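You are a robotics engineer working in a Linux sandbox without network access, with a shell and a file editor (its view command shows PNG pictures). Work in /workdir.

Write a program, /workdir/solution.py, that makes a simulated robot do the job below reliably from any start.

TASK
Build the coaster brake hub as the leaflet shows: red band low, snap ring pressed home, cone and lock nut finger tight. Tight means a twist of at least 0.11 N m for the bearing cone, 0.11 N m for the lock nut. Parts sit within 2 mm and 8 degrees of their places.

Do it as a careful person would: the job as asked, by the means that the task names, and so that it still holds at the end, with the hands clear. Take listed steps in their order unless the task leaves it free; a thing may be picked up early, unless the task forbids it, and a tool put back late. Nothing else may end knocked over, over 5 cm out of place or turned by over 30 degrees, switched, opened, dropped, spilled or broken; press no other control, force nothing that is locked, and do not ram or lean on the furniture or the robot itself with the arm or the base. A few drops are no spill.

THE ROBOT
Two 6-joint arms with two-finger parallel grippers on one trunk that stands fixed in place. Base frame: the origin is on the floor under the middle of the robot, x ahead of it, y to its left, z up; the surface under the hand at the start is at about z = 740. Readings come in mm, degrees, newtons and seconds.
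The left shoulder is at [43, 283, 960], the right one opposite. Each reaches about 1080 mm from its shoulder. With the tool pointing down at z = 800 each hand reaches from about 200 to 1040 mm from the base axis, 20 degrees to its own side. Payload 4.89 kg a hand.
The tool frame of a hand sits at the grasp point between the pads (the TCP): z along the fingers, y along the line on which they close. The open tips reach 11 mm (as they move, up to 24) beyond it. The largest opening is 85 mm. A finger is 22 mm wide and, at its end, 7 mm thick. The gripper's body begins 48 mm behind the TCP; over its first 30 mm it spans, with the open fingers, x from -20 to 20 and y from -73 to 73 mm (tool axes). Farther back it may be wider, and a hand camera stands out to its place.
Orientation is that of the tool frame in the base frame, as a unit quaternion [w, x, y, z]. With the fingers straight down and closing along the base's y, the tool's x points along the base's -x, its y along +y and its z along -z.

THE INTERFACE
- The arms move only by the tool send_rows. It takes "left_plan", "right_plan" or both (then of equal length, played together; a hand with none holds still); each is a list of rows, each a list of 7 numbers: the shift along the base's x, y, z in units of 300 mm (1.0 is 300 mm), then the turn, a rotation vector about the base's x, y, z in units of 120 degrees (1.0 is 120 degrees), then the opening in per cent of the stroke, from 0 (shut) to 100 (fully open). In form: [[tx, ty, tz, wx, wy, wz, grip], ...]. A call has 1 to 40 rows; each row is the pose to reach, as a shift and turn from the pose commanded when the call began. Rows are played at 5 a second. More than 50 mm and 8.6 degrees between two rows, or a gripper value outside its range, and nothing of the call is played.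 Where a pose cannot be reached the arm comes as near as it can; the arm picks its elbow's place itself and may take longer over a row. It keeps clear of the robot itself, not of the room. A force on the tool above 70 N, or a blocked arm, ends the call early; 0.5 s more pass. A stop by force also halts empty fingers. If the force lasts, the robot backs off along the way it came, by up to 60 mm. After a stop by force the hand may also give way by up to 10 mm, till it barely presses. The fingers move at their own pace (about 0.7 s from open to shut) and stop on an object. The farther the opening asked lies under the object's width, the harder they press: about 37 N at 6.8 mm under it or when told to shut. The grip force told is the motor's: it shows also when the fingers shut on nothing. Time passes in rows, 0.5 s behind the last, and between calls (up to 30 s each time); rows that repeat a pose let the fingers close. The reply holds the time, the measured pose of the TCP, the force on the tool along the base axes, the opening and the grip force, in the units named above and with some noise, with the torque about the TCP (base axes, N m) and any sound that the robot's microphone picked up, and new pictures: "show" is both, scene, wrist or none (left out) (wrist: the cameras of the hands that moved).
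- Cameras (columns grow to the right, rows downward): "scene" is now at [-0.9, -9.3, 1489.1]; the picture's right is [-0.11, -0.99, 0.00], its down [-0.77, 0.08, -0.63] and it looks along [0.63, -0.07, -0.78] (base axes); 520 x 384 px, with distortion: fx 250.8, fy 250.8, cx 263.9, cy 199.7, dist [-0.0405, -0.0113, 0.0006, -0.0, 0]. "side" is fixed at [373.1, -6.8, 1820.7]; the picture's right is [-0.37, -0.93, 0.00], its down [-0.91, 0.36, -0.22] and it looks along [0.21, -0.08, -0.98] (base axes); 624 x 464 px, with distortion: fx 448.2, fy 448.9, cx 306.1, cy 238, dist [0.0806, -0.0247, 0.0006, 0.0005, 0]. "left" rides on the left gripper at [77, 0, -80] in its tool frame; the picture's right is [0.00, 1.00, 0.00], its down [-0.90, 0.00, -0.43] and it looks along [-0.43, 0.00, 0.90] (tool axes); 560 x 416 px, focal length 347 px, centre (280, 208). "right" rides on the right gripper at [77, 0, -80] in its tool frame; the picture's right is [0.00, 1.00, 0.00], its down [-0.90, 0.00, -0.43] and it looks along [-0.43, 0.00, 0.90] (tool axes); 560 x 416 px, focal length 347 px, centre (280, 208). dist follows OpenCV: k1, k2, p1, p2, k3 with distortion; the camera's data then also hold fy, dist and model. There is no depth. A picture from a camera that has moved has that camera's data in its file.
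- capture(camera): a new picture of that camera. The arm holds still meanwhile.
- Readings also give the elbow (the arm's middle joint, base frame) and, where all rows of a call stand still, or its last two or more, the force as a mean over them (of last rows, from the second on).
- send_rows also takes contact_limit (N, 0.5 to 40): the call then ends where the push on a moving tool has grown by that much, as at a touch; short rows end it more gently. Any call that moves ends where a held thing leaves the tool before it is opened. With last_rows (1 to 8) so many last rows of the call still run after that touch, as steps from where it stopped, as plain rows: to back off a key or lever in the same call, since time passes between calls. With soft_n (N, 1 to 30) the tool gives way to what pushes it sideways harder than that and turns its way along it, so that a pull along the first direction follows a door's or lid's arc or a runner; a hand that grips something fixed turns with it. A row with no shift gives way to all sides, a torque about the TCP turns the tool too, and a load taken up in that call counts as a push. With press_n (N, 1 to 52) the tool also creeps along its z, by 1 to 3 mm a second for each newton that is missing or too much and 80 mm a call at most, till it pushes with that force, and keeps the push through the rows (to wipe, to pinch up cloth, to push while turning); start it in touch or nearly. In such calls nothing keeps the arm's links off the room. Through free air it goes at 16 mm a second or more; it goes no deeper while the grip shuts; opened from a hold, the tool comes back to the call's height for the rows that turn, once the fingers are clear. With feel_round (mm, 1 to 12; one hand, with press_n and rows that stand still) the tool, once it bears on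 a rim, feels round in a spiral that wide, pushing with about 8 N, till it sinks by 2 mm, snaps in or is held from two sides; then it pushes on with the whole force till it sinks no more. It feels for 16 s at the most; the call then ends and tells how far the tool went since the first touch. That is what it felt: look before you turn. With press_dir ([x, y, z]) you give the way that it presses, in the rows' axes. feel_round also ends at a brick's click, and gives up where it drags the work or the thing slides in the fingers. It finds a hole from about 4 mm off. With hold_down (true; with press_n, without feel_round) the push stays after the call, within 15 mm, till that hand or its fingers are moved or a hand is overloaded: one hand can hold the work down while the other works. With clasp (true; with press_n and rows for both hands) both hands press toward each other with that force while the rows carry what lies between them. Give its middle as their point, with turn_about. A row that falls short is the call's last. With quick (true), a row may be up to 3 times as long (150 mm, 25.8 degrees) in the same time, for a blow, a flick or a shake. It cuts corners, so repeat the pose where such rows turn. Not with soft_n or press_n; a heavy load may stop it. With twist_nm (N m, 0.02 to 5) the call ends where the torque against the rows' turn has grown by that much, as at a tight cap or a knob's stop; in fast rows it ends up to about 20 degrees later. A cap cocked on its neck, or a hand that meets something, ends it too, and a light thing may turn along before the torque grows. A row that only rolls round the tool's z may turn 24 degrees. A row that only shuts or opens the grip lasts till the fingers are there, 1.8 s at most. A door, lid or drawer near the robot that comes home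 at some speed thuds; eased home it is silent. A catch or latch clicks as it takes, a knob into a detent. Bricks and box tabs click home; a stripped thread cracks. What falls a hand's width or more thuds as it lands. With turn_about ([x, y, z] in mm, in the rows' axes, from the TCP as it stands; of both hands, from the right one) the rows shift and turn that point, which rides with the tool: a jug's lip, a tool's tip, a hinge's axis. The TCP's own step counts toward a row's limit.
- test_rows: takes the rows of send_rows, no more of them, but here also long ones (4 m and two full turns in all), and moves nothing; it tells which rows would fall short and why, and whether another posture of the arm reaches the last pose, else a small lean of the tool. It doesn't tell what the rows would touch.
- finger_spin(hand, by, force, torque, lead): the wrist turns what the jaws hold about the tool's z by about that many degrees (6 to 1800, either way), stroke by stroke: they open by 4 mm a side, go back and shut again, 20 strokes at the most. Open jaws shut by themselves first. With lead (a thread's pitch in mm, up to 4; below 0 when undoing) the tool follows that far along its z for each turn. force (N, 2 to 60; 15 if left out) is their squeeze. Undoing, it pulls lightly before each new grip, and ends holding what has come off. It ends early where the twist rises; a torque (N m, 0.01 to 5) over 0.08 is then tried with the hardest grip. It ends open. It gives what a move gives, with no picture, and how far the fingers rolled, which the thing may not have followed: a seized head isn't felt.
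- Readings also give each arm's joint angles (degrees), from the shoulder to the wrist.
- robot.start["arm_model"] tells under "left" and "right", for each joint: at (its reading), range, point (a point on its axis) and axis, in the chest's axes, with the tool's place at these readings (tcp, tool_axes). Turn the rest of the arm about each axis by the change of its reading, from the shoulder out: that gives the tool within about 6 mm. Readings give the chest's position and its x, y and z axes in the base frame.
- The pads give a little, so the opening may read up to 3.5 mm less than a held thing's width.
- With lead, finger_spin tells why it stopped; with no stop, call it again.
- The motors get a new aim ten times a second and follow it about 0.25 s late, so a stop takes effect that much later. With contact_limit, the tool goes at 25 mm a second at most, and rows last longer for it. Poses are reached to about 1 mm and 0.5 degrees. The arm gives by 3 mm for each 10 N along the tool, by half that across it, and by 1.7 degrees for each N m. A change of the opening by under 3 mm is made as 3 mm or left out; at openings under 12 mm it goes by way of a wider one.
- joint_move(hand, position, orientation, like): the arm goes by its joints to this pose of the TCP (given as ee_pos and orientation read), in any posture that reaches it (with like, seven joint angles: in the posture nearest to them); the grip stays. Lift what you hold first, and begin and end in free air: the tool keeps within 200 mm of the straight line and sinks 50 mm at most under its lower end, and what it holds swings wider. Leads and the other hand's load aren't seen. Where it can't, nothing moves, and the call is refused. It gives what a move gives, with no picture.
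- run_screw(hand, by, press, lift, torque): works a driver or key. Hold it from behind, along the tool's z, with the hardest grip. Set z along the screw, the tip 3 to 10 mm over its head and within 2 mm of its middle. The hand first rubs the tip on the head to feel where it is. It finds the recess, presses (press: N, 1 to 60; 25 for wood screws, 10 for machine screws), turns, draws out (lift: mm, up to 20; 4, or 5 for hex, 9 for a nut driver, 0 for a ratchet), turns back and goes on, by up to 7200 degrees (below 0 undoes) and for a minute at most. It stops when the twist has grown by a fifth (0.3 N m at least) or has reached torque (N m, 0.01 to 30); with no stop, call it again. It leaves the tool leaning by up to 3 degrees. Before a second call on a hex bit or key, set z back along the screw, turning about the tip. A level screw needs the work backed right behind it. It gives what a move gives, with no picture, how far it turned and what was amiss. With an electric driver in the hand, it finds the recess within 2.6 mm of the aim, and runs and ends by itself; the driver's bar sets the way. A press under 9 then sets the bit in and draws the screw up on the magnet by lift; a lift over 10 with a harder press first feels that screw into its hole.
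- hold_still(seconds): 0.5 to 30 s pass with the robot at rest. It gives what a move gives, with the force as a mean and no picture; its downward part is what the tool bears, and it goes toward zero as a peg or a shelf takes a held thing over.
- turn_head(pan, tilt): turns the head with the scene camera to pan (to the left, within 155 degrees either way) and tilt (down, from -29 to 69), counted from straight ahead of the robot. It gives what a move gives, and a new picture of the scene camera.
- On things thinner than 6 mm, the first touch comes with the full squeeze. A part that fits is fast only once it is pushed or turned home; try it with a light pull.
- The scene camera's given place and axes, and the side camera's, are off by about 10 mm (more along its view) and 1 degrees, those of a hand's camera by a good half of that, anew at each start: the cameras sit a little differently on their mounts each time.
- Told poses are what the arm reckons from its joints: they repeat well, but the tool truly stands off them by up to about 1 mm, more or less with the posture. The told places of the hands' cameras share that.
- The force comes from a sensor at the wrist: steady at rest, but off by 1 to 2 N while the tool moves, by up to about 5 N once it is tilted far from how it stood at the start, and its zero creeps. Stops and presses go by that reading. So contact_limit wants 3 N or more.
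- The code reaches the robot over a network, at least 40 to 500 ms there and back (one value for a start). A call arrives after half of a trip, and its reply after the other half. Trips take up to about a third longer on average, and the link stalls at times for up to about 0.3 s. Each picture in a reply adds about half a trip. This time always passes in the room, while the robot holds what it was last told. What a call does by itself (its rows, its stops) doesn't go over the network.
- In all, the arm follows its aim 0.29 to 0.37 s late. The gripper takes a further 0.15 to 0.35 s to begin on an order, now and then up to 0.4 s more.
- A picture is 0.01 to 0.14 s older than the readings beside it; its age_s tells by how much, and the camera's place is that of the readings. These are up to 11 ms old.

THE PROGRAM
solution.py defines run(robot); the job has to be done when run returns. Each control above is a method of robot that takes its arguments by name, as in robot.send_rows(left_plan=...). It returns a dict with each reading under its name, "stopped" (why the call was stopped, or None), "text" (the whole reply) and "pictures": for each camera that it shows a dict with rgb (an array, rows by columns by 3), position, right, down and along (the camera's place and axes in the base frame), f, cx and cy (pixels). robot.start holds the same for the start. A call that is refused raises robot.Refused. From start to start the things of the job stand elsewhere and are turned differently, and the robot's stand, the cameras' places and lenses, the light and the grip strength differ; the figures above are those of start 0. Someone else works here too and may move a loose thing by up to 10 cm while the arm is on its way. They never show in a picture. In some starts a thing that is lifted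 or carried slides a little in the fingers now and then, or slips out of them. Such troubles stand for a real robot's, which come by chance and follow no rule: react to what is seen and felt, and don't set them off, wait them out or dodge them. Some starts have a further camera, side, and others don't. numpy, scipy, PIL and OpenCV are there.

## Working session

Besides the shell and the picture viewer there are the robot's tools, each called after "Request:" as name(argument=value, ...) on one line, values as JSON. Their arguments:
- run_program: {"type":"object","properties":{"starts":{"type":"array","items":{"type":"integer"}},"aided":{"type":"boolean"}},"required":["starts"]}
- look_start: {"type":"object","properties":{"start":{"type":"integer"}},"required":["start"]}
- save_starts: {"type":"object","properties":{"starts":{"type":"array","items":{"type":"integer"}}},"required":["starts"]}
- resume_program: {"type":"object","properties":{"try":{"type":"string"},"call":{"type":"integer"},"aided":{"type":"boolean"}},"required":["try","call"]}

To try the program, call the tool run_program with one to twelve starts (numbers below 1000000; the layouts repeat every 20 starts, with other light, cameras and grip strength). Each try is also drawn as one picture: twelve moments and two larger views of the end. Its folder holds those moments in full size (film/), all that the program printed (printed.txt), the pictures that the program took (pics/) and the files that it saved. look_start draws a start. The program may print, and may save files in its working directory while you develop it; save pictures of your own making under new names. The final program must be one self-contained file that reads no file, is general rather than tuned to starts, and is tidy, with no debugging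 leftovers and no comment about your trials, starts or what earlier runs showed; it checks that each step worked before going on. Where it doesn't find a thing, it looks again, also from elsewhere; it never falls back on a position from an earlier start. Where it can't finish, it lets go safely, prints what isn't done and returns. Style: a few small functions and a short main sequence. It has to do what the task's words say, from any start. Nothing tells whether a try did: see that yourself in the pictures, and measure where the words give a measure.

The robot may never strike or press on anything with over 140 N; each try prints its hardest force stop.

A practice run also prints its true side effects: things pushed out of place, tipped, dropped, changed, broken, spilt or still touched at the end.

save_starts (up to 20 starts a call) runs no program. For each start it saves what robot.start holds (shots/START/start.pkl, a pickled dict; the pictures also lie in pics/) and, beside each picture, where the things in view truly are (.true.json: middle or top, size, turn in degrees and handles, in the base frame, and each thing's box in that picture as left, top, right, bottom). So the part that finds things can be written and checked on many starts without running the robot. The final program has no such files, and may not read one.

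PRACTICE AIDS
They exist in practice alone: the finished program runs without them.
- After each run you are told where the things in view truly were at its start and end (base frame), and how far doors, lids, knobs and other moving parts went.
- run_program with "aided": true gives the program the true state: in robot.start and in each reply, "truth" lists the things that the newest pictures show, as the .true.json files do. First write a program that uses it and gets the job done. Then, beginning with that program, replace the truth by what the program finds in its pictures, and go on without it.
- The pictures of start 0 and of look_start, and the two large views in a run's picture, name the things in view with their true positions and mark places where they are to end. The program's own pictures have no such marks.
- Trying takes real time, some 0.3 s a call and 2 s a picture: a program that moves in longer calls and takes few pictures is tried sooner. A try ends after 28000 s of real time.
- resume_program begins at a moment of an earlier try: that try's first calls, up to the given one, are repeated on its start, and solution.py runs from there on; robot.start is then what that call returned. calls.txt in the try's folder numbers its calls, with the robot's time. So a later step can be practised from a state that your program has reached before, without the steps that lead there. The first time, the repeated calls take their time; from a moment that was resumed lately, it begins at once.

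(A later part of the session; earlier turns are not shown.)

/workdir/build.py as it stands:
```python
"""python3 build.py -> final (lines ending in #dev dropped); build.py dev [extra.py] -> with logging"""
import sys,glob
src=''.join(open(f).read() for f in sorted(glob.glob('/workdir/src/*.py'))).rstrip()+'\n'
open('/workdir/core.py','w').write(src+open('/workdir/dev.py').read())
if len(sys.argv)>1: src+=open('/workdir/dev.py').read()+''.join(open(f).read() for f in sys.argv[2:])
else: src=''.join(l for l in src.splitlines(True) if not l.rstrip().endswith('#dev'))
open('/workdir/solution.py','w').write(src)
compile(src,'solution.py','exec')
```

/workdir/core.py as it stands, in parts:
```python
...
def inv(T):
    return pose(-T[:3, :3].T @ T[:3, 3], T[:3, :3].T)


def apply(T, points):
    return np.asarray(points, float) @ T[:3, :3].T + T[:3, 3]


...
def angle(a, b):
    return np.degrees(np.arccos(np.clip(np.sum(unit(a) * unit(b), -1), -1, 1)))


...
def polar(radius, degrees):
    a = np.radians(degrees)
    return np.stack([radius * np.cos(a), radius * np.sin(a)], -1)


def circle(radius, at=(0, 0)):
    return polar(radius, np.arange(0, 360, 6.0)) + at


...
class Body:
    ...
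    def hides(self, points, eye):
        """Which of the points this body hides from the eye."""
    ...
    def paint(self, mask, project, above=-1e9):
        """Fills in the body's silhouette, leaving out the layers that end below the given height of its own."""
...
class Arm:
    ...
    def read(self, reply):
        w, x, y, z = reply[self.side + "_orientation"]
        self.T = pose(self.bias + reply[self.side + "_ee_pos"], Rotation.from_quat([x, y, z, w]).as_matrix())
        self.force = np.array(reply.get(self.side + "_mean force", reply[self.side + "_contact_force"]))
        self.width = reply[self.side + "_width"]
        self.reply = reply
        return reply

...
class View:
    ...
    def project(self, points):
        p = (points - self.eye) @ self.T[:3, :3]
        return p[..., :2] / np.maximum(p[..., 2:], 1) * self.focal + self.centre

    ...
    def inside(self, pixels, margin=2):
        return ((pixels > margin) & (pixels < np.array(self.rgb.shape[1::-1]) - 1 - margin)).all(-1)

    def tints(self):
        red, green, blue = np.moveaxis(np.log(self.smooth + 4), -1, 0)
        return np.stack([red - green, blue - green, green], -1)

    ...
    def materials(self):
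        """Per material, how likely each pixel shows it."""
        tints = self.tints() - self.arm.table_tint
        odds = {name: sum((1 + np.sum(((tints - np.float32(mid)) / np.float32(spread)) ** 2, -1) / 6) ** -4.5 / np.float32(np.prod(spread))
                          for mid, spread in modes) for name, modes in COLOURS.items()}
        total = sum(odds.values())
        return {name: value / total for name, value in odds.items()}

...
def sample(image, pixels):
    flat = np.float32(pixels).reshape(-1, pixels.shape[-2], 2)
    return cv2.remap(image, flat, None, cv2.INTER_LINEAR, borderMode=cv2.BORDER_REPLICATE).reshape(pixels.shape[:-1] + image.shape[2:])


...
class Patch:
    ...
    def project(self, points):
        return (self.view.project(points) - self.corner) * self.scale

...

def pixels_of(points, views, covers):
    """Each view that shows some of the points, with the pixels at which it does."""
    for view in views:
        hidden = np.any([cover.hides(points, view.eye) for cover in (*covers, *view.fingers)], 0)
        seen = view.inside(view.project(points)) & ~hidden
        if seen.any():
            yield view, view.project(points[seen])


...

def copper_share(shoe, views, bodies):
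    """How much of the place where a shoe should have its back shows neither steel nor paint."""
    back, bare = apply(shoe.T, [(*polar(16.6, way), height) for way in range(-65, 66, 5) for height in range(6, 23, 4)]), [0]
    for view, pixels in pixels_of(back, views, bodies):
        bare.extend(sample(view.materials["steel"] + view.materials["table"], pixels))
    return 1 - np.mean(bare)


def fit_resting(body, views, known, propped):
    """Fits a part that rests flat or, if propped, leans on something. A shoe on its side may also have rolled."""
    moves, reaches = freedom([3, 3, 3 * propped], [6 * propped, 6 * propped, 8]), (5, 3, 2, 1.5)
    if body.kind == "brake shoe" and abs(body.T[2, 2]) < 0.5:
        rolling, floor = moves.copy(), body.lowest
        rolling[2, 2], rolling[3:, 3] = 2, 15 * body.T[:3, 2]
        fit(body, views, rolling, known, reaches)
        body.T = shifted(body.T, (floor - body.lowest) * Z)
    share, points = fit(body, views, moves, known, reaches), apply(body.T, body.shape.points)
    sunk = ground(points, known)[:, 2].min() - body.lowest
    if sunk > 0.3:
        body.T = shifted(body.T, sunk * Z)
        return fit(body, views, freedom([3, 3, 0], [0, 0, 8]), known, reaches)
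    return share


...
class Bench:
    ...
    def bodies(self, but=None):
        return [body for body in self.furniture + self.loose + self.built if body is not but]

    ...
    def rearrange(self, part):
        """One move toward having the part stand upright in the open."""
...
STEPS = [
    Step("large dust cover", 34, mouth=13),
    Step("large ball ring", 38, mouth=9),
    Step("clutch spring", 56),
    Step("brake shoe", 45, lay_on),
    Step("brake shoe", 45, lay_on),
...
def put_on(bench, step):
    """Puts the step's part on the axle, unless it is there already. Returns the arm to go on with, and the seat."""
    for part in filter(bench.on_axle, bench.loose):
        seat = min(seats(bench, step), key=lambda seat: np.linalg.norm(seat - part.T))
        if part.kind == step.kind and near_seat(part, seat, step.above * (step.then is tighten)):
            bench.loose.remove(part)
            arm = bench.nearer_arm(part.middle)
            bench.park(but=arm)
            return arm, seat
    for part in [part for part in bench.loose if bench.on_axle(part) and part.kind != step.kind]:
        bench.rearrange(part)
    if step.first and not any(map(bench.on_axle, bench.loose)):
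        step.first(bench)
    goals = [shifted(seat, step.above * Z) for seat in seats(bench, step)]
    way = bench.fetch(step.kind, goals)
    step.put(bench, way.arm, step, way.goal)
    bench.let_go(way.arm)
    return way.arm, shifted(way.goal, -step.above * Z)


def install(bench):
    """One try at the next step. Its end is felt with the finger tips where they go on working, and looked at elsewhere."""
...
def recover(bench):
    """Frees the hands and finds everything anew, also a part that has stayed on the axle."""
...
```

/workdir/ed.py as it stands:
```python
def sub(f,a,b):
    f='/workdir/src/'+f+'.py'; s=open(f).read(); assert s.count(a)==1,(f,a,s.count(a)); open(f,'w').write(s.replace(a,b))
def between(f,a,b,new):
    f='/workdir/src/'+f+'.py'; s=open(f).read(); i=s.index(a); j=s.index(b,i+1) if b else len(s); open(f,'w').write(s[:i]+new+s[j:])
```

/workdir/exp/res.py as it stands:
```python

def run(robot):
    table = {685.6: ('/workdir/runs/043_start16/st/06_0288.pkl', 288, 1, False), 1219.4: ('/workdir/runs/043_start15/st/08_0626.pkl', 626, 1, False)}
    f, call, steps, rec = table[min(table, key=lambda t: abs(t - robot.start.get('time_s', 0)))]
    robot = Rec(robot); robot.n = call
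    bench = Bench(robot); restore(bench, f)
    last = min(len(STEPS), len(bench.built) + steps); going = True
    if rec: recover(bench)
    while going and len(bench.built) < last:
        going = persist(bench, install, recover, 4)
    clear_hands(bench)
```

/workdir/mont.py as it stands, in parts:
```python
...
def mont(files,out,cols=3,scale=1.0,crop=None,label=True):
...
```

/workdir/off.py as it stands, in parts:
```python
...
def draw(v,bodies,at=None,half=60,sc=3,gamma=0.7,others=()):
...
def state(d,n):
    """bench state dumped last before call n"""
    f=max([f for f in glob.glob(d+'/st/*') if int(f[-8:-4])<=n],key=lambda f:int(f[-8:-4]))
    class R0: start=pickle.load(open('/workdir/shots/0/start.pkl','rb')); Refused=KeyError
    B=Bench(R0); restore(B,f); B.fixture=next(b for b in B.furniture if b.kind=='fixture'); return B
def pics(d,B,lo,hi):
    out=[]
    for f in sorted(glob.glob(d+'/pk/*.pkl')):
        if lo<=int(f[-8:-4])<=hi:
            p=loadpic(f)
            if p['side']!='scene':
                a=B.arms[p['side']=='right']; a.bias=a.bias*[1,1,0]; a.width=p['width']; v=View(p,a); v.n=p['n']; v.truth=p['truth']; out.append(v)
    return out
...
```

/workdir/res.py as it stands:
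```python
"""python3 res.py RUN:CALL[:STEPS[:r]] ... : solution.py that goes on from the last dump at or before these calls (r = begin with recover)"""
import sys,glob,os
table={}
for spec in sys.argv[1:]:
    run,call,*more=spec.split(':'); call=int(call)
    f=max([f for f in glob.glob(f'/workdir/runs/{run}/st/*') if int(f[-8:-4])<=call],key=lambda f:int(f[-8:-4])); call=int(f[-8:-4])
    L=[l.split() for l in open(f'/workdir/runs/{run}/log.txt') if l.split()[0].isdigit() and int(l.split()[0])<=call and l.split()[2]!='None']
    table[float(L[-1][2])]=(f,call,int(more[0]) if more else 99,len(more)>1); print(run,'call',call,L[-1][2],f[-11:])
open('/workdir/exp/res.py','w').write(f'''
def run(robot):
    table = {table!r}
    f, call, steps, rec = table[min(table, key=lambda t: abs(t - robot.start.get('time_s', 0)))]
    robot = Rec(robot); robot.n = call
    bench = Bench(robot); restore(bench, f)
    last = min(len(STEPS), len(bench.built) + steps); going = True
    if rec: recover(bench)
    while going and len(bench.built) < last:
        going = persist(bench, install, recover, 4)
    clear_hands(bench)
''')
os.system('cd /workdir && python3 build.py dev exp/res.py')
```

Request:
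resume_program(try="043_start16", call=288, aided=true)

```text
start 16: the program ran to its end; ended at 815 s after 57 calls; force stops 0; side effects: none; picture: runs/044_start16/film.png
truly, at the start (base frame, mm): large dust cover middle [449.0, 279.0, 764.0], turned -104.0 degrees; large ball ring middle [471.0, 366.0, 765.0], turned -104.0 degrees; clutch spring middle [830.0, -275.0, 747.0], turned 9.0 degrees; brake shoe middle [518.0, 95.0, 753.0], turned -61.0 degrees; brake shoe middle [825.0, -133.0, 747.0], turned -77.0 degrees; clutch cone middle [610.0, 0.0, 758.0], turned -152.0 degrees; hub shell middle [786.0, 25.0, 775.0], turned 61.0 degrees; large ball ring middle [634.0, 320.0, 765.0], turned -104.0 degrees; driver middle [633.0, -259.0, 772.0], turned -147.0 degrees; small dust cover middle [579.0, 427.0, 763.0], turned -104.0 degrees; hub sprocket middle [541.0, 256.0, 765.0], turned -104.0 degrees; small ball ring middle [558.0, 344.0, 764.0], turned -104.0 degrees; snap ring middle [492.0, 449.0, 764.0], turned -104.0 degrees; bearing cone middle [491.0, -173.0, 745.0], turned 180.0 degrees; lock nut middle [574.0, -243.0, 762.0], turned -96.0 degrees; ring board middle [550.0, 344.0, 753.0], turned -104.0 degrees
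truly, at the end (base frame, mm): large dust cover middle [600.0, 40.0, 776.0], turned -148.0 degrees; large ball ring middle [600.0, 39.0, 781.0], turned -164.0 degrees; clutch spring middle [600.0, 41.0, 803.0], turned 99.0 degrees; brake shoe middle [609.0, 40.0, 798.0], turned -90.0 degrees; brake shoe middle [591.0, 40.0, 798.0], turned 87.0 degrees; clutch cone middle [600.0, 40.0, 819.0], turned -123.0 degrees; hub shell middle [601.0, 39.0, 813.0], turned 48.0 degrees; large ball ring middle [634.0, 320.0, 765.0], turned -104.0 degrees; driver middle [633.0, -259.0, 772.0], turned -147.0 degrees; small dust cover middle [579.0, 427.0, 763.0], turned -104.0 degrees; hub sprocket middle [541.0, 256.0, 765.0], turned -104.0 degrees; small ball ring middle [558.0, 344.0, 764.0], turned -104.0 degrees; snap ring middle [492.0, 449.0, 764.0], turned -104.0 degrees; bearing cone middle [491.0, -173.0, 745.0], turned 180.0 degrees; lock nut middle [574.0, -243.0, 762.0], turned -96.0 degrees; ring board middle [550.0, 344.0, 753.0], turned -104.0 degrees
```

Request:
resume_program(try="043_start15", call=626, aided=true)

```text
start 15: the program ran to its end; ended at 1405 s after 78 calls; force stops 1, the hardest at 70 N; side effects: none; picture: runs/045_start15/film.png
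truly, at the start (base frame, mm): large dust cover middle [586.0, 120.0, 764.0], turned -80.0 degrees; large ball ring middle [569.0, 208.0, 765.0], turned -80.0 degrees; clutch spring middle [656.0, -382.0, 747.0], turned 35.0 degrees; brake shoe middle [939.0, 57.0, 753.0], turned 55.0 degrees; brake shoe middle [659.0, -173.0, 765.0], turned -137.0 degrees; clutch cone middle [605.0, -249.0, 752.0], turned 122.0 degrees; hub shell middle [731.0, -372.0, 775.0], turned -160.0 degrees; large ball ring middle [738.0, 234.0, 765.0], turned -80.0 degrees; driver middle [906.0, -88.0, 760.0], turned -15.0 degrees; small dust cover middle [643.0, 308.0, 763.0], turned -80.0 degrees; hub sprocket middle [679.0, 137.0, 765.0], turned -80.0 degrees; small ball ring middle [658.0, 225.0, 764.0], turned -80.0 degrees; snap ring middle [554.0, 292.0, 764.0], turned -80.0 degrees; bearing cone middle [879.0, 46.0, 745.0], turned -129.0 degrees; lock nut middle [675.0, -290.0, 762.0], turned -90.0 degrees; ring board middle [651.0, 221.0, 753.0], turned -80.0 degrees
truly, at the end (base frame, mm): large dust cover middle [700.0, -10.0, 776.0], turned -3.0 degrees; large ball ring middle [701.0, -10.0, 781.0], turned -55.0 degrees; clutch spring middle [699.0, -11.0, 803.0], turned 111.0 degrees; brake shoe middle [691.0, -10.0, 798.0], turned 89.0 degrees; brake shoe middle [710.0, -10.0, 798.0], turned -89.0 degrees; clutch cone middle [700.0, -11.0, 819.0], turned 96.0 degrees; hub shell middle [701.0, -10.0, 813.0], turned -143.0 degrees; large ball ring middle [701.0, -10.0, 847.0], turned -84.0 degrees; driver middle [700.0, -11.0, 844.0], turned 143.0 degrees; small dust cover middle [643.0, 308.0, 763.0], turned -80.0 degrees; hub sprocket middle [679.0, 137.0, 765.0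], turned -80.0 degrees; small ball ring middle [658.0, 225.0, 764.0], turned -80.0 degrees; snap ring middle [554.0, 292.0, 764.0], turned -80.0 degrees; bearing cone middle [879.0, 46.0, 745.0], turned -129.0 degrees; lock nut middle [675.0, -290.0, 762.0], turned -90.0 degrees
```

```bash
cd /workdir; grep -E 'shoes|way out|after' runs/044_start16/notes.txt | cut -c1-200; grep -E 'inspect|plan|grip|in hand|way out|seated' runs/045_start15/notes.txt | cut -c1-200; python3 res.py 043_start16:248:2; python3 - <<'E'
s=open('/workdir/exp/res.py').read()
s=s.replace("    last = min(","""    last = min(""")
s=s.replace("    if rec: recover(bench)\n","""    if rec: recover(bench)
    shoe = bench.built.pop(); bench.loose.append(shoe); bench.rearrange(shoe); bench.loose.pop(); bench.built.append(shoe)
    STEPS[5].first = None; install(bench); STEPS[5].first = check_shoes
""")
open('/workdir/exp/res.py','w').write(s)
E
python3 build.py dev exp/res.py
```

```text
[295]   shoes [0.78 0.55]
[309]    after [[([609.0, 40.0, 798.0], -90.0, 0, [785.0, 811.0]), ([591.0, 40.0, 798.0], 87.0, 0, [785.0, 811.0])], [([600.0, 40.0, 819.0], -123.0, 0, [807.0, 831.0])]]
[631]   inspect 1.36 [965.44  37.59 755.82] [-3.16  3.33 -4.18] tilt 65.0 yaw -87 ['1.24/65', '0.81/65', '0.62/0', '0.45/5']
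[631]   plan left pitch 0 width 40.5 held [ -7.5  -20.    25.08] yaws -163 74 tilts 38 38 [723.7  461.94 747.43]
[638]   grip 40.3 [-0.08  0.25 -0.6 ] [-1.91 -1.02  0.  ]
[642]   in hand 0.41 (slid 0.41) [-0.42  0.29 -0.19] [ 0.17 -0.    0.16] width 40.3  [(array([ 0.07, -0.74, -0.08]), 66)]
[651]   inspect 1.40 [708.29 470.09 755.88] [ 0.29 -0.91  0.  ] tilt 65.0 yaw -31 ['1.36/65', '1.35/66', '1.33/65', '0.85/65']
[651]   plan left pitch -28 width 34 held [-23.7    0.    50.24] yaws -31 30 tilts 37 28 [435. 471. 740.]
[658]   grip 33.9 [-0.25 -0.34 -0.59] [-1.53 -1.08  0.3 ]
[661]   in hand 0.54 (slid 0.65) [-0.12 -0.24 -0.05] [-0.08  0.03 -0.03] width 33.9  [(array([-0.15,  0.38, -1.38]), 1)]
[671]   inspect 1.45 [435.19 470.68 760.  ] [ 0.19 -0.32  0.  ] tilt 0.0 yaw 28 ['1.40/0', '1.21/8', '1.20/9', '1.14/1']
[671]   plan left pitch 0 width 34 held [ 0.    0.   53.78] yaws 28 -30 tilts 0 0 [700.61 -10.66 823.5 ]
[678]   grip 33.9 [-0.38  0.07  0.02] [0.21 0.   0.03]
[681]   in hand 0.27 (slid 0.60) [ 3.39 -0.03  0.83] [-0.02 -1.14  0.  ] width 33.9 SLID [(array([ 0.56,  0.15, -1.28]), 3)]
[699]   seated 0.69 [0.69 0.63 0.6 ] [-0.34 -0.79  1.38] [0.25 0.18 0.18] [([700.0, -11.0, 844.0], 143.0, 0, [823.0, 864.0])]
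043_start16 call 248 597.1 05_0248.pkl
```

Request:
resume_program(try="043_start16", call=248, aided=true)

```text
start 16: the program crashed; ended at 745 s after 60 calls; force stops 0; side effects: none; picture: runs/046_start16/film.png
truly, at the start (base frame, mm): large dust cover middle [449.0, 279.0, 764.0], turned -104.0 degrees; large ball ring middle [471.0, 366.0, 765.0], turned -104.0 degrees; clutch spring middle [830.0, -275.0, 747.0], turned 9.0 degrees; brake shoe middle [518.0, 95.0, 753.0], turned -61.0 degrees; brake shoe middle [825.0, -133.0, 747.0], turned -77.0 degrees; clutch cone middle [610.0, 0.0, 758.0], turned -152.0 degrees; hub shell middle [786.0, 25.0, 775.0], turned 61.0 degrees; large ball ring middle [634.0, 320.0, 765.0], turned -104.0 degrees; driver middle [633.0, -259.0, 772.0], turned -147.0 degrees; small dust cover middle [579.0, 427.0, 763.0], turned -104.0 degrees; hub sprocket middle [541.0, 256.0, 765.0], turned -104.0 degrees; small ball ring middle [558.0, 344.0, 764.0], turned -104.0 degrees; snap ring middle [492.0, 449.0, 764.0], turned -104.0 degrees; bearing cone middle [491.0, -173.0, 745.0], turned 180.0 degrees; lock nut middle [574.0, -243.0, 762.0], turned -96.0 degrees; ring board middle [550.0, 344.0, 753.0], turned -104.0 degrees
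truly, at the end (base frame, mm): large dust cover middle [600.0, 40.0, 776.0], turned -149.0 degrees; large ball ring middle [600.0, 40.0, 781.0], turned -165.0 degrees; clutch spring middle [601.0, 39.0, 803.0], turned 99.0 degrees; brake shoe middle [609.0, 39.0, 798.0], turned -89.0 degrees; brake shoe middle [747.0, 160.0, 753.0], turned 55.0 degrees; clutch cone middle [598.0, 39.0, 818.0], turned -122.0 degrees; hub shell middle [786.0, 25.0, 775.0], turned 61.0 degrees; large ball ring middle [634.0, 320.0, 765.0], turned -104.0 degrees; driver middle [633.0, -259.0, 772.0], turned -147.0 degrees; small dust cover middle [579.0, 427.0, 763.0], turned -104.0 degrees; hub sprocket middle [541.0, 256.0, 765.0], turned -104.0 degrees; small ball ring middle [558.0, 344.0, 764.0], turned -104.0 degrees; snap ring middle [492.0, 449.0, 764.0], turned -104.0 degrees; bearing cone middle [491.0, -173.0, 745.0], turned 180.0 degrees; lock nut middle [574.0, -243.0, 762.0], turned -96.0 degrees; hub parts board middle [667.0, -187.0, 754.0], turned -96.0 degrees
Traceback (most recent call last):
  File "solution.py", line 1860, in run
    STEPS[5].first = None; install(bench); STEPS[5].first = check_shoes
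                           ~~~~~~~^^^^^^^
  File "solution.py", line 1728, in install
    check_seated(bench, arm, part)
    ~~~~~~~~~~~~^^^^^^^^^^^^^^^^^^
  File "solution.py", line 1693, in check_seated
    raise Failed("the %s is not on its seat" % part.kind)
<run_path>.Failed: the clutch cone is not on its seat
```

```bash
cd /workdir; cat > e10.py <<'E'
from ed import *
between('e_find','def copper_share(','def fit_resting','''def copper_share(shoe, views, bodies):
    """How much of the place where a shoe should have its back shows neither steel nor paint."""
    back, bare = np.array([(*polar(16.6, way), height) for way in range(-65, 66, 5) for height in range(6, 23, 4)]), [0]
    for view in views:
        facing = angle(back * [1, 1, 0], apply(inv(shoe.T), view.eye) - back) < 75
        pixels = seen_pixels(apply(shoe.T, back[facing]), view, bodies)
        if len(pixels):
            bare.extend(sample(view.materials["steel"] + view.materials["table"], pixels))
    return 1 - np.mean(bare)


''')
between('e_find','def pixels_of(','def copper_share','''def seen_pixels(points, view, covers):
    """The pixels of those points that the view shows."""
    hidden = np.any([cover.hides(points, view.eye) for cover in (*covers, *view.fingers)], 0)
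    return view.project(points[view.inside(view.project(points)) & ~hidden])


def band_share(shell, views):
    """How much of the place where the shell should have its band is red."""
    band, reds = apply(shell.T, np.c_[circle(21.6), np.full(60, 25)]), [0]
    for view in views:
        pixels = seen_pixels(band, view, [shell])
        if len(pixels):
            tint = sample(view.tints() - view.arm.table_tint, pixels)
            reds.extend((tint[:, 0] > 0.4) & (tint[:, 1] > -0.15))
    return np.mean(reds)


''')
sub('h_job','''    if step.first and not any(map(bench.on_axle, bench.loose)):
''','''    if step.first and (step.first is check_shoes or not any(map(bench.on_axle, bench.loose))):
''')
E
python3 e10.py; python3 build.py dev; cat > t33.py <<'E'
from t25 import *
B=state('runs/044_start16',300); V=pics('runs/044_start16',B,289,295); shoes=[b for b in B.built if b.kind=='brake shoe']
print([copper_share(s,V,B.bodies()) for s in shoes])
ims=[draw(v,shoes,half=70,sc=3) for v in V]
V=pics('runs/046_start16',B,290,310); print([v.n for v in V],[copper_share(s,V[-4:],B.bodies()) for s in shoes])
ims+=[draw(v,shoes,half=70,sc=3) for v in V[-4:]]
mont(ims,'v/m.png',3,1.0)
E
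python3 t33.py; grep -v ' seat ' runs/046_start16/notes.txt | cut -c1-200 | grep -E 'plan|way out|seated|grip|sink'
```

```text
[np.float64(0.9981509385984282), np.float64(0.9679945549350053)]
[298, 301, 305, 307] [np.float64(1.0), np.float64(0.03642976382455976)]
[248]   plan left pitch 14 width 32 held [-8.53  0.   34.64] yaws 0 -30 tilts 14 14 [755.42 154.   740.  ]
[255]    sink  0.3 [ 0.7 -0.7  0. ]
[256]    sink  -0.5 [ 0.6 -0.6 -0.2]
[257]   grip 31.7 [-0.34 -0.55 -0.74] [ 0.92 -0.33 -0.25]
[262]    sink  the force on the tool changed 2.8 [ 0.3 -0.4 -0.1]
[272]   plan left pitch -28 width 31 held [-2.81  0.   34.88] yaws -59 -30 tilts 28 28 [600.49  38.74 807.  ]
[278]    sink  -0.3 [ 1.5 -0.2  1.3]
[279]    sink  -0.0 [ 1.5 -0.5  1.5]
[280]   grip 30.7 [ 0.31  0.28 -0.22] [ 1.43 -0.45  1.34]
[280]   way out [-0. -4.  0.]
[289]    sink  0.3 [0.6 0.1 0.4]
[293]    sink  0.4 [0.4 0.5 2.4]
[302]   seated 0.66 [0.47 0.66 0.15] [-1.63 -0.03  0.1 ] [  0.84 -10.43   0.35] [([598.0, 39.0, 818.0], -122.0, 11, [802.0, 834.0])]
[308]   seated 0.56 [0.56 0.27 0.09] [-4.38 -0.54 -0.59] [-0.21 -0.66  0.13] [([598.0, 39.0, 818.0], -122.0, 11, [802.0, 834.0])]
```

View /workdir/v/m.png

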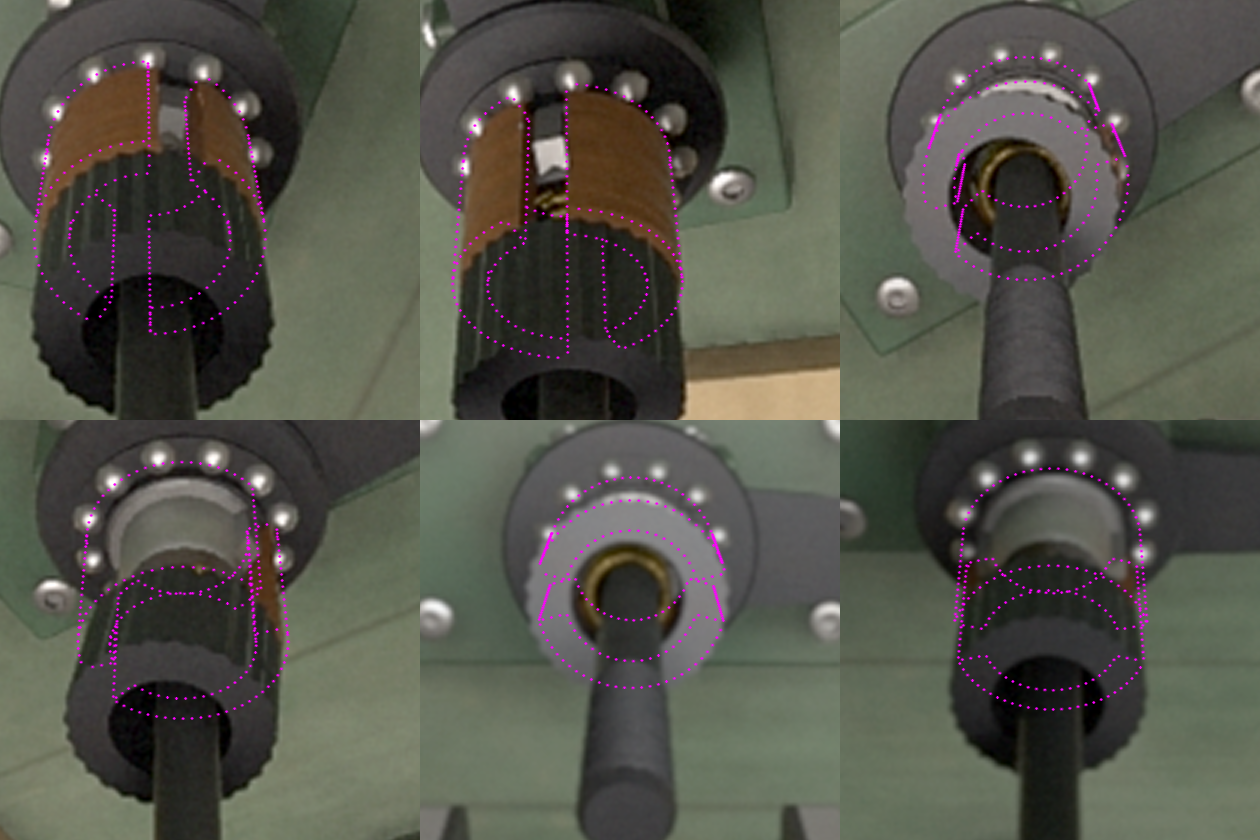

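```bash
cd /workdir && ls && wc -l src/*.py && cat build.py && cat tr.sh && ls runs | tail -20
```

```text
ba0.py
build.py
cal0_right.npy
core.py
dev.py
e1.py
e10.py
e2.py
e3.py
e4.py
e5.py
e6.py
e7.py
e8.py
e9.py
ed.py
exp
fake.py
geo.py
lib0.py
mem.sh
mont.py
off.py
pics
pk.py
prof.py
res.py
res.sh
runs
shots
show.py
solution.py
src
src_024
src_026
src_033
src_043
start0
t1.py
t10.py
t11.py
t12.py
t13.py
t14.py
t15.py
t16.py
t17.py
t18.py
t19.py
t2.py
t20.py
t21.py
t22.py
t23.py
t24.py
t25.py
t26.py
t27.py
t28.py
t29.py
t3.py
t30.py
t31.py
t32.py
t33.py
t4.py
t5.py
t6.py
t7.py
t8.py
t9.py
tr.sh
v
  199 src/a_geometry.py
   88 src/b_kit.py
  257 src/c_arm.py
  190 src/d_vision.py
  275 src/e_find.py
  120 src/f_plan.py
  328 src/g_bench.py
  352 src/h_job.py
 1809 total
"""python3 build.py -> final (lines ending in #dev dropped); build.py dev [extra.py] -> with logging"""
import sys,glob
src=''.join(open(f).read() for f in sorted(glob.glob('/workdir/src/*.py'))).rstrip()+'\n'
open('/workdir/core.py','w').write(src+open('/workdir/dev.py').read())
if len(sys.argv)>1: src+=open('/workdir/dev.py').read()+''.join(open(f).read() for f in sys.argv[2:])
else: src=''.join(l for l in src.splitlines(True) if not l.rstrip().endswith('#dev'))
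open('/workdir/solution.py','w').write(src)
compile(src,'solution.py','exec')
# tr.sh RUN [before] [which trouble no]
grep -v '  seat \|wiggle' runs/$1/notes.txt | grep -B${2:-12} -m${3:-1} TROUBLE | tail -n $((${2:-12}+1)) | cut -c1-${4:-150}
034_start6
035_start1
036_start12
037_start19
038_start13
039_start13
039_start5
040_start13
041_start13
042_start0
042_start3
043_start11
043_start14
043_start15
043_start16
043_start7
043_start8
044_start16
045_start15
046_start16
```

```bash
cd /workdir && cat src/h_job.py
```

```text
# ---------------------------------------------------------------- building

def over_axle(bench, arm, goal, outward=0.0):
    """Carries the part over the axle and measures it. Returns the tool pose that has it upright at the goal."""
    arm.travel(shifted(goal @ inv(arm.held.T), (AXLE_TOP + 12 - goal[2, 3]) * Z + outward * goal[:3, 0]), bench.bodies())
    bench.see_held(arm)
    tool = goal @ inv(arm.held.T)
    if arm.room([shifted(tool, 1.5 * Z)], bench.bodies(), arm.width)[0] < -1:
        raise Failed("the %s has slid too far in the fingers" % arm.held.kind)
    return tool


def sink_in(arm, tool, height):
    """Lowers the held part to a height, feeling for the way in wherever it is held up."""
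    for spin in (0, 3.5, -3.5, 0):
        if arm.sink(height) < 3:
            return
        arm.wiggle(turn(spin * Z, (tool @ arm.held.T)[:3, 3]) @ tool)
    if arm.sink(height) > 3:
        raise Failed("the %s does not go down" % arm.held.kind)


def slide_on(bench, arm, step, goal):
    """For a part that the fingers follow down the axle; it is lined up again where its tight fit begins."""
    tool = over_axle(bench, arm, goal)
    arm.go(shifted(tool, (AXLE_TOP + 4 - goal[2, 3]) * Z), 10)
    for height in (step.mouth, -1) if step.mouth else (-1,):
        arm.settle(tool)
        sink_in(arm, tool, tool[2, 3] + height)


def drop_in(bench, arm, step, goal):
    """For a ring that the fingers cannot follow to its seat: it is let go just inside the fit."""
    tool = over_axle(bench, arm, goal)
    arm.go(shifted(tool, (AXLE_TOP + 4 - goal[2, 3]) * Z), 10)
    sink_in(arm, tool, tool[2, 3] + step.mouth)
    arm.settle(tool)
    if arm.sink(tool[2, 3] - 0.7, 0.7, 4) > 1.1:
        arm.wiggle(tool)


def lay_on(bench, arm, step, goal):
    """A shoe goes down beside the brake cone, then in against it."""
    outward = goal[:3, 0]
    tool = over_axle(bench, arm, goal, 6)
    arm.go(shifted(tool, 6 * outward + 25 * Z), 20)
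    arm.go(shifted(tool, 2 * outward + 14 * Z), 4)
    arm.settle(shifted(tool, 2 * outward))
    arm.sink(tool[2, 3] + 2)
    arm.line(shifted(arm.aim, -4 * outward), 0.7, contact_limit=4)
    note('   in', bool(arm.reply['stopped']), (arm.T - tool)[:3, 3], arm.force)  #dev
    if abs(arm.sink(tool[2, 3] - 2, 0.7, 5) - 2) > 2:
        raise Failed("the %s does not sit down" % step.kind)


def check_shoes(bench):
    """The shoes stand loose until the shell is over them. If one has been knocked off, the job goes back to it."""
    middle, along = apply(bench.fixture.T, 58 * Z), heading(bench.fixture.T[:3, 0])
    views = bench.look(bench.nearer_arm(middle), middle, 2, 160, (10, 25), along + np.array([-15, 15, 165, 195]))
    shares = {part: copper_share(part, views, bench.bodies()) for part in bench.built if part.kind == "brake shoe"}
    note('  shoes', np.array([*shares.values()]))  #dev
    if min(shares.values()) < 0.35:
        bench.loose += [part for part in bench.built if part.kind == "clutch cone"]
        bench.built = [part for part in bench.built if part.kind != "clutch cone" and shares.get(part, 1) >= 0.35]
        raise Failed("a brake shoe has been knocked off")


def close_shoes(bench):
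    """Nudges the two shoes together, without squeezing them, so that the shell can pass over them."""
    check_shoes(bench)
    middle, width = bench.fixture.T @ pose((0, 0, 57)), 2 * SHAPES["brake shoe"].high[0]
    poses = np.array([middle @ hand_pose((0, 0, 0), yaw, pitch) @ pose((-4 * np.sign(pitch), 0, 5 - tip_reach(width)))
                      for pitch in (28, -28, 40, -40) for yaw in (0, 180, 15, 195, -15, 165)])
    order = np.arange(len(poses))
    merits = [rate(arm, poses, bench.bodies(), width + 5, width + 5, 3) - order // 12 - (order % 6 > 1) / 2 for arm in bench.arms]
    arm, tool = bench.arms[np.max(merits, 1).argmax()], poses[np.max(merits, 0).argmax()]
    note('  pinch', arm.side, np.max(merits), np.max(merits, 0).argmax())  #dev
    bench.park(but=arm)
    arm.grip(width + 13)
    arm.travel(shifted(tool, 30 * Z), bench.bodies())
    if arm.sink(tool[2, 3]) > 2:
        raise Failed("the fingers meet something beside the shoes")
    arm.settle(tool)
    arm.grip(width)
    note('  pinched', arm.width, arm.force, arm.reply[arm.side + '_grip_force'])  #dev
    arm.grip(width + 13)
    arm.rise(40)
    note('   after', [true_state(bench, part) for part in bench.built[-2:]])  #dev


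def find_notches(bench):
    """Measures how the driver is turned, which the sprocket's tabs have to match."""
    driver = next(part for part in bench.built if part.kind == "driver")
    views = bench.look(bench.nearer_arm(driver.middle), driver.middle + 20 * Z, 3, 150, (-20, -5, 10))
    fit_spin(driver, views, bench.bodies(but=driver), range(0, 120, 3))


def astride(bench, arm, part, height, width):
    """Brings the finger tips, pointing straight down, over the part. Returns the tool pose that has them at a height of it."""
    easy = -20 * arm.sign
    tool = hand_pose(part.T[:3, 3] + (height + tip_reach(width)) * Z, easy + wrap(heading(-arm.aim[:3, 0]) - easy, 60))
    if np.linalg.norm((arm.aim - tool)[:2, 3]) > 20:
        arm.travel(shifted(tool, (AXLE_TOP + 40 - tool[2, 3]) * Z), bench.bodies())
    arm.go(shifted(tool, max(arm.aim[2, 3] - tool[2, 3], 3) * Z), 10)
    return tool


def touch_top(bench, arm, part, width):
    """Sets the finger tips on top of the part. Returns the tool pose that they have there if the part is on its seat."""
    tool = astride(bench, arm, part, part.shape.high[2], width)
    arm.sink(tool[2, 3] + 10)
    arm.grip(width)
    arm.settle(tool)
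    arm.sink(tool[2, 3] - 2.5, 0.45, 4)
    note('   top %.1f' % (arm.T - tool)[2, 3])  #dev
    return tool


def tamp(bench, arm, part, width=None, slack=1.3):
    """Feels whether a ring lies as low as it should, and coaxes it down with the finger tips if not. Returns as touch_top."""
    tool = touch_top(bench, arm, part, width or 1.28 * part.shape.high[0])
    for _ in range(3):
        if arm.T[2, 3] > tool[2, 3] + slack and arm.wiggle(tool):
            arm.sink(tool[2, 3] - 2.5, 0.45, 4)
    if not -1.3 < arm.T[2, 3] - tool[2, 3] <= slack:
        raise Failed("the %s does not lie on its seat" % part.kind)
    return tool


def press_home(bench, arm, part):
    """Presses the snap ring down with the finger tips until it snaps."""
    tool = tamp(bench, arm, part, 36.5, 2.8)
    for force in (15, 30, 42, 52):
        arm.play([arm.aim] * 10, press_n=force)
        note('   press', force, (arm.T - tool)[:3, 3], arm.force, arm.width, 'heard' in arm.reply['text'])  #dev
        if "snap" in arm.reply["text"] or "click" in arm.reply["text"]:
            return
    arm.rise(20, 5)
    if (touch_top(bench, arm, part, 36.5) - arm.T)[2, 3] < -0.6:
        raise Failed("the snap ring does not snap")


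def tighten(bench, arm, part):
    """Turns the part down its thread until two tries in a row meet the torque, and feels that it has reached its seat.
    One that lies on its seat and still turns freely has the wrong end down."""
    width, tight, free = GRIPS[part.kind][0].width, 0, 0
    arm.grip(width + 12)
    while tight < 2 and free < 4:
        tool = astride(bench, arm, part, 3.2, width)
        if arm.sink(tool[2, 3], 2) > 2:
            raise Failed("the fingers meet something beside the %s" % part.kind)
        arm.settle(tool)
        reply = arm.spin(by=900, force=15, torque=0.2, lead=1.0)
        note('   spin', (arm.T - tool)[:3, 3], arm.width, reply['stopped'], [l for l in reply['text'].split('\n') if 'rolled' in l or 'heard' in l])  #dev
        if arm.width < width + 3:
            raise Failed("the %s is not between the fingers" % part.kind)
        tight, free = (tight + 1, free) if "torque asked" in str(reply["stopped"]) else (0, free + 1)
    arm.rise(16, 4)
    if abs((touch_top(bench, arm, part, 14) - arm.T)[2, 3]) > 1.4:
        raise Failed("the %s is not down on its seat" % part.kind)
    if not tight:
        part.reverse()
        bench.loose.append(part)
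        raise Failed("the %s does not take the thread this way up" % part.kind)


class Step:
    """A part and the height of its seat over the table; how it is put on, how far above the seat it is let go, and how far
    above that its tight fit begins; what has to be done first, and what then."""

    def __init__(self, kind, height, put=slide_on, above=0.0, mouth=0, first=None, then=None):
        self.kind, self.height, self.put, self.above, self.mouth, self.first, self.then = kind, height, put, above, mouth, first, then


STEPS = [
    Step("large dust cover", 34, mouth=13),
    Step("large ball ring", 38, mouth=9),
    Step("clutch spring", 56),
    Step("brake shoe", 45, lay_on),
    Step("brake shoe", 45, lay_on),
    Step("clutch cone", 67, mouth=7, first=check_shoes),
    Step("hub shell", 38.5, mouth=33, first=close_shoes),
    Step("large ball ring", 104, drop_in, 2.5, 5, then=tamp),
    Step("driver", 83.5),
    Step("small dust cover", 113, mouth=13),
    Step("hub sprocket", 116.3, mouth=10, first=find_notches),
    Step("snap ring", 119.5, drop_in, 2.3, 5, then=press_home),
    Step("small ball ring", 120.7, drop_in, 2.7, 4, then=tamp),
    Step("bearing cone", 126.5, above=5.5, then=tighten),
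    Step("lock nut", 137.7, above=7.3, then=tighten),
]


def seats(bench, step):
    """The poses in which the part may end."""
    frame, yaws = bench.fixture.T, range(0, 360, 15)
    if step.kind == "brake shoe":
        taken = [part.T[:3, 0] @ frame[:3, 1] for part in bench.built if part.kind == step.kind]
        yaws = [yaw for yaw in (90, -90) if all(yaw * side < 0 for side in taken)]
    if step.kind == "hub sprocket":
        driver = next(part for part in bench.built if part.kind == "driver")
        yaws = heading((inv(frame) @ driver.T)[:3, 0]) + np.array([0, 120, 240])
    return [frame @ pose(step.height * Z) @ turn(yaw * Z) for yaw in yaws]


def find_on_axle(bench, views, part):
    """Looks for the part on its seat and on the axle above it. Returns it as seen, or None."""
    others, trials = bench.bodies(but=part), []
    for lift, spin in itertools.product(np.arange(0, AXLE_TOP - part.T[2, 3], 4), PHASES.get(part.kind, [0])):
        if lift > 10 and max(trials[:3], key=lambda trial: trial[0])[0] > 0.45:
            break
        seen, free = Body(part.kind, shifted(part.T, lift * Z) @ turn(spin * Z)), 2 if lift else 0.7
        trials.append((fit(seen, views, freedom([1.5, 1.5, free], [2 * free, 2 * free, 4]), others) - 0.08 * bool(lift), seen))
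    share, seen = max(trials, key=lambda trial: trial[0])
    note('  seated %.2f' % share, np.array([t[0] for t in trials[:5]]), seen.middle - part.middle, rotvec(seen.T @ inv(part.T)), true_state(bench, part))  #dev
    alike = [body for body in others if METALS.get(body.kind) == METALS.get(part.kind)]
    note('    through %.2f' % shining_through(seen, views, others), np.array(evidence(seen, views, alike)))  #dev
    return seen if share - shining_through(seen, views, others) / 2 > 0.15 and not missing(seen, views, alike) else None


def near_seat(seen, seat, above=0.0):
    off = (seen.T - seat)[:3, 3]
    return np.hypot(*off[:2]) < 3 and -3 < off[2] < above + 3 and angle(seen.T[:3, 2], Z) < 7


def check_seated(bench, arm, part):
    """Looks whether the part is on its seat; in doubt, the other arm looks too."""
    bench.built.append(part)
    try:
        for arm in (arm, bench.arms[arm is bench.arms[0]]):
            seen = find_on_axle(bench, bench.look(arm, part.middle, 2, 160, (-5, 10, 25)), part)
            if seen and near_seat(seen, part.T):
                return
    finally:
        bench.built.pop()
    raise Failed("the %s is not on its seat" % part.kind)


def put_on(bench, step):
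    """Puts the step's part on the axle, unless it is there already. Returns the arm to go on with, and the seat."""
    for part in filter(bench.on_axle, bench.loose):
        seat = min(seats(bench, step), key=lambda seat: np.linalg.norm(seat - part.T))
        if part.kind == step.kind and near_seat(part, seat, step.above * (step.then is tighten)):
            bench.loose.remove(part)
            arm = bench.nearer_arm(part.middle)
            bench.park(but=arm)
            return arm, seat
    for part in [part for part in bench.loose if bench.on_axle(part) and part.kind != step.kind]:
        bench.rearrange(part)
    if step.first and (step.first is check_shoes or not any(map(bench.on_axle, bench.loose))):
        step.first(bench)
    goals = [shifted(seat, step.above * Z) for seat in seats(bench, step)]
    way = bench.fetch(step.kind, goals)
    step.put(bench, way.arm, step, way.goal)
    bench.let_go(way.arm)
    return way.arm, shifted(way.goal, -step.above * Z)


def install(bench):
    """One try at the next step. Its end is felt with the finger tips where they go on working, and looked at elsewhere."""
    step = STEPS[len(bench.built)]
    dump(bench, '%02d' % len(bench.built)); note('STEP', len(bench.built), step.kind, 't=%.0f' % max(a.reply['time_s'] for a in bench.arms))  #dev
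    arm, seat = put_on(bench, step)
    part = Body(step.kind, seat)
    if step.then:
        step.then(bench, arm, part)
        arm.rise(8, 5)
        arm.grip(arm.width + 8)
        arm.rise(40)
    else:
        check_seated(bench, arm, part)
    bench.built.append(part)
    for arm in bench.arms:
        arm.tried = []


def free_hands(bench):
    """Puts down what a hand still holds, and lifts the hands."""
    for arm in bench.arms:
        arm.play([arm.aim] * 3)
        if arm.holds():
            bench.put_aside(arm)
        arm.held = None
        if arm.aim[2, 3] < 1000:
            arm.grip(arm.width + 6)
            arm.rise(45, 6)


def recover(bench):
    """Frees the hands and finds everything anew, also a part that has stayed on the axle."""
    step = STEPS[len(bench.built)]
    free_hands(bench)
    bench.loose = [part for part in bench.loose if not bench.on_axle(part) or part.kind != step.kind or part.T[2, 2] < -0.9]
    column = Body("column", bench.fixture.T, Shape((step.height, AXLE_TOP - TABLE + 10, SHAPES[step.kind].high[0]), spacing=8))
    bench.furniture.append(column)
    try:
        far = bench.overview(bench.arms[0]) + bench.overview(bench.arms[1])
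        bench.take_stock(far)
        if step.kind not in bench.lacking():
            return
        near = bench.look(bench.nearer_arm(column.middle), column.middle, 3, 190, (-5, 10, 25))
    finally:
        bench.furniture.pop()
    for seat in seats(bench, step)[:2 if step.kind == "brake shoe" else 1]:
        seen = step.kind in bench.lacking() and find_on_axle(bench, near, Body(step.kind, seat))
        if seen:
            if seen.kind == "hub sprocket":
                fit_spin(seen, near, bench.bodies(), SPINS[seen.kind])
            bench.loose.append(seen)
    if step.kind in bench.lacking():
        bench.look_closer(step.kind, far + near)


def clear_hands(bench):
    free_hands(bench)
    bench.park()


def let_all_go(bench):
    """The last resort for a part that cannot be put aside: it is lowered until it bears on something, and let go there."""
    for arm in bench.arms:
        if arm.holds():
            arm.sink(TABLE + 15, 2, 5)
            bench.let_go(arm)


def persist(bench, job, repair, tries):
    """Tries a job, with the repair before each further try, until it has worked. Returns whether it has."""
    for attempt in range(tries):
        try:
            if attempt:
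                repair(bench)
            job(bench)
            return True
        except (Failed, ValueError) as trouble:
            print("Trouble: %s." % trouble)
            note("TROUBLE", trouble)  #dev
            if isinstance(trouble, ValueError): import traceback; note(traceback.format_exc())  #dev
    return False


def run(robot):
    robot = Rec(robot)  #dev
    bench = Bench(robot)
    going = persist(bench, Bench.survey, free_hands, 3)
    for _ in range(2 * len(STEPS)):
        going = going and len(bench.built) < len(STEPS) and persist(bench, install, recover, 10)
    persist(bench, clear_hands, let_all_go, 3)
    left = [step.kind for step in STEPS[len(bench.built):]]
    print("Not done: %s." % ", ".join(left) if left else "The hub is built.")
```

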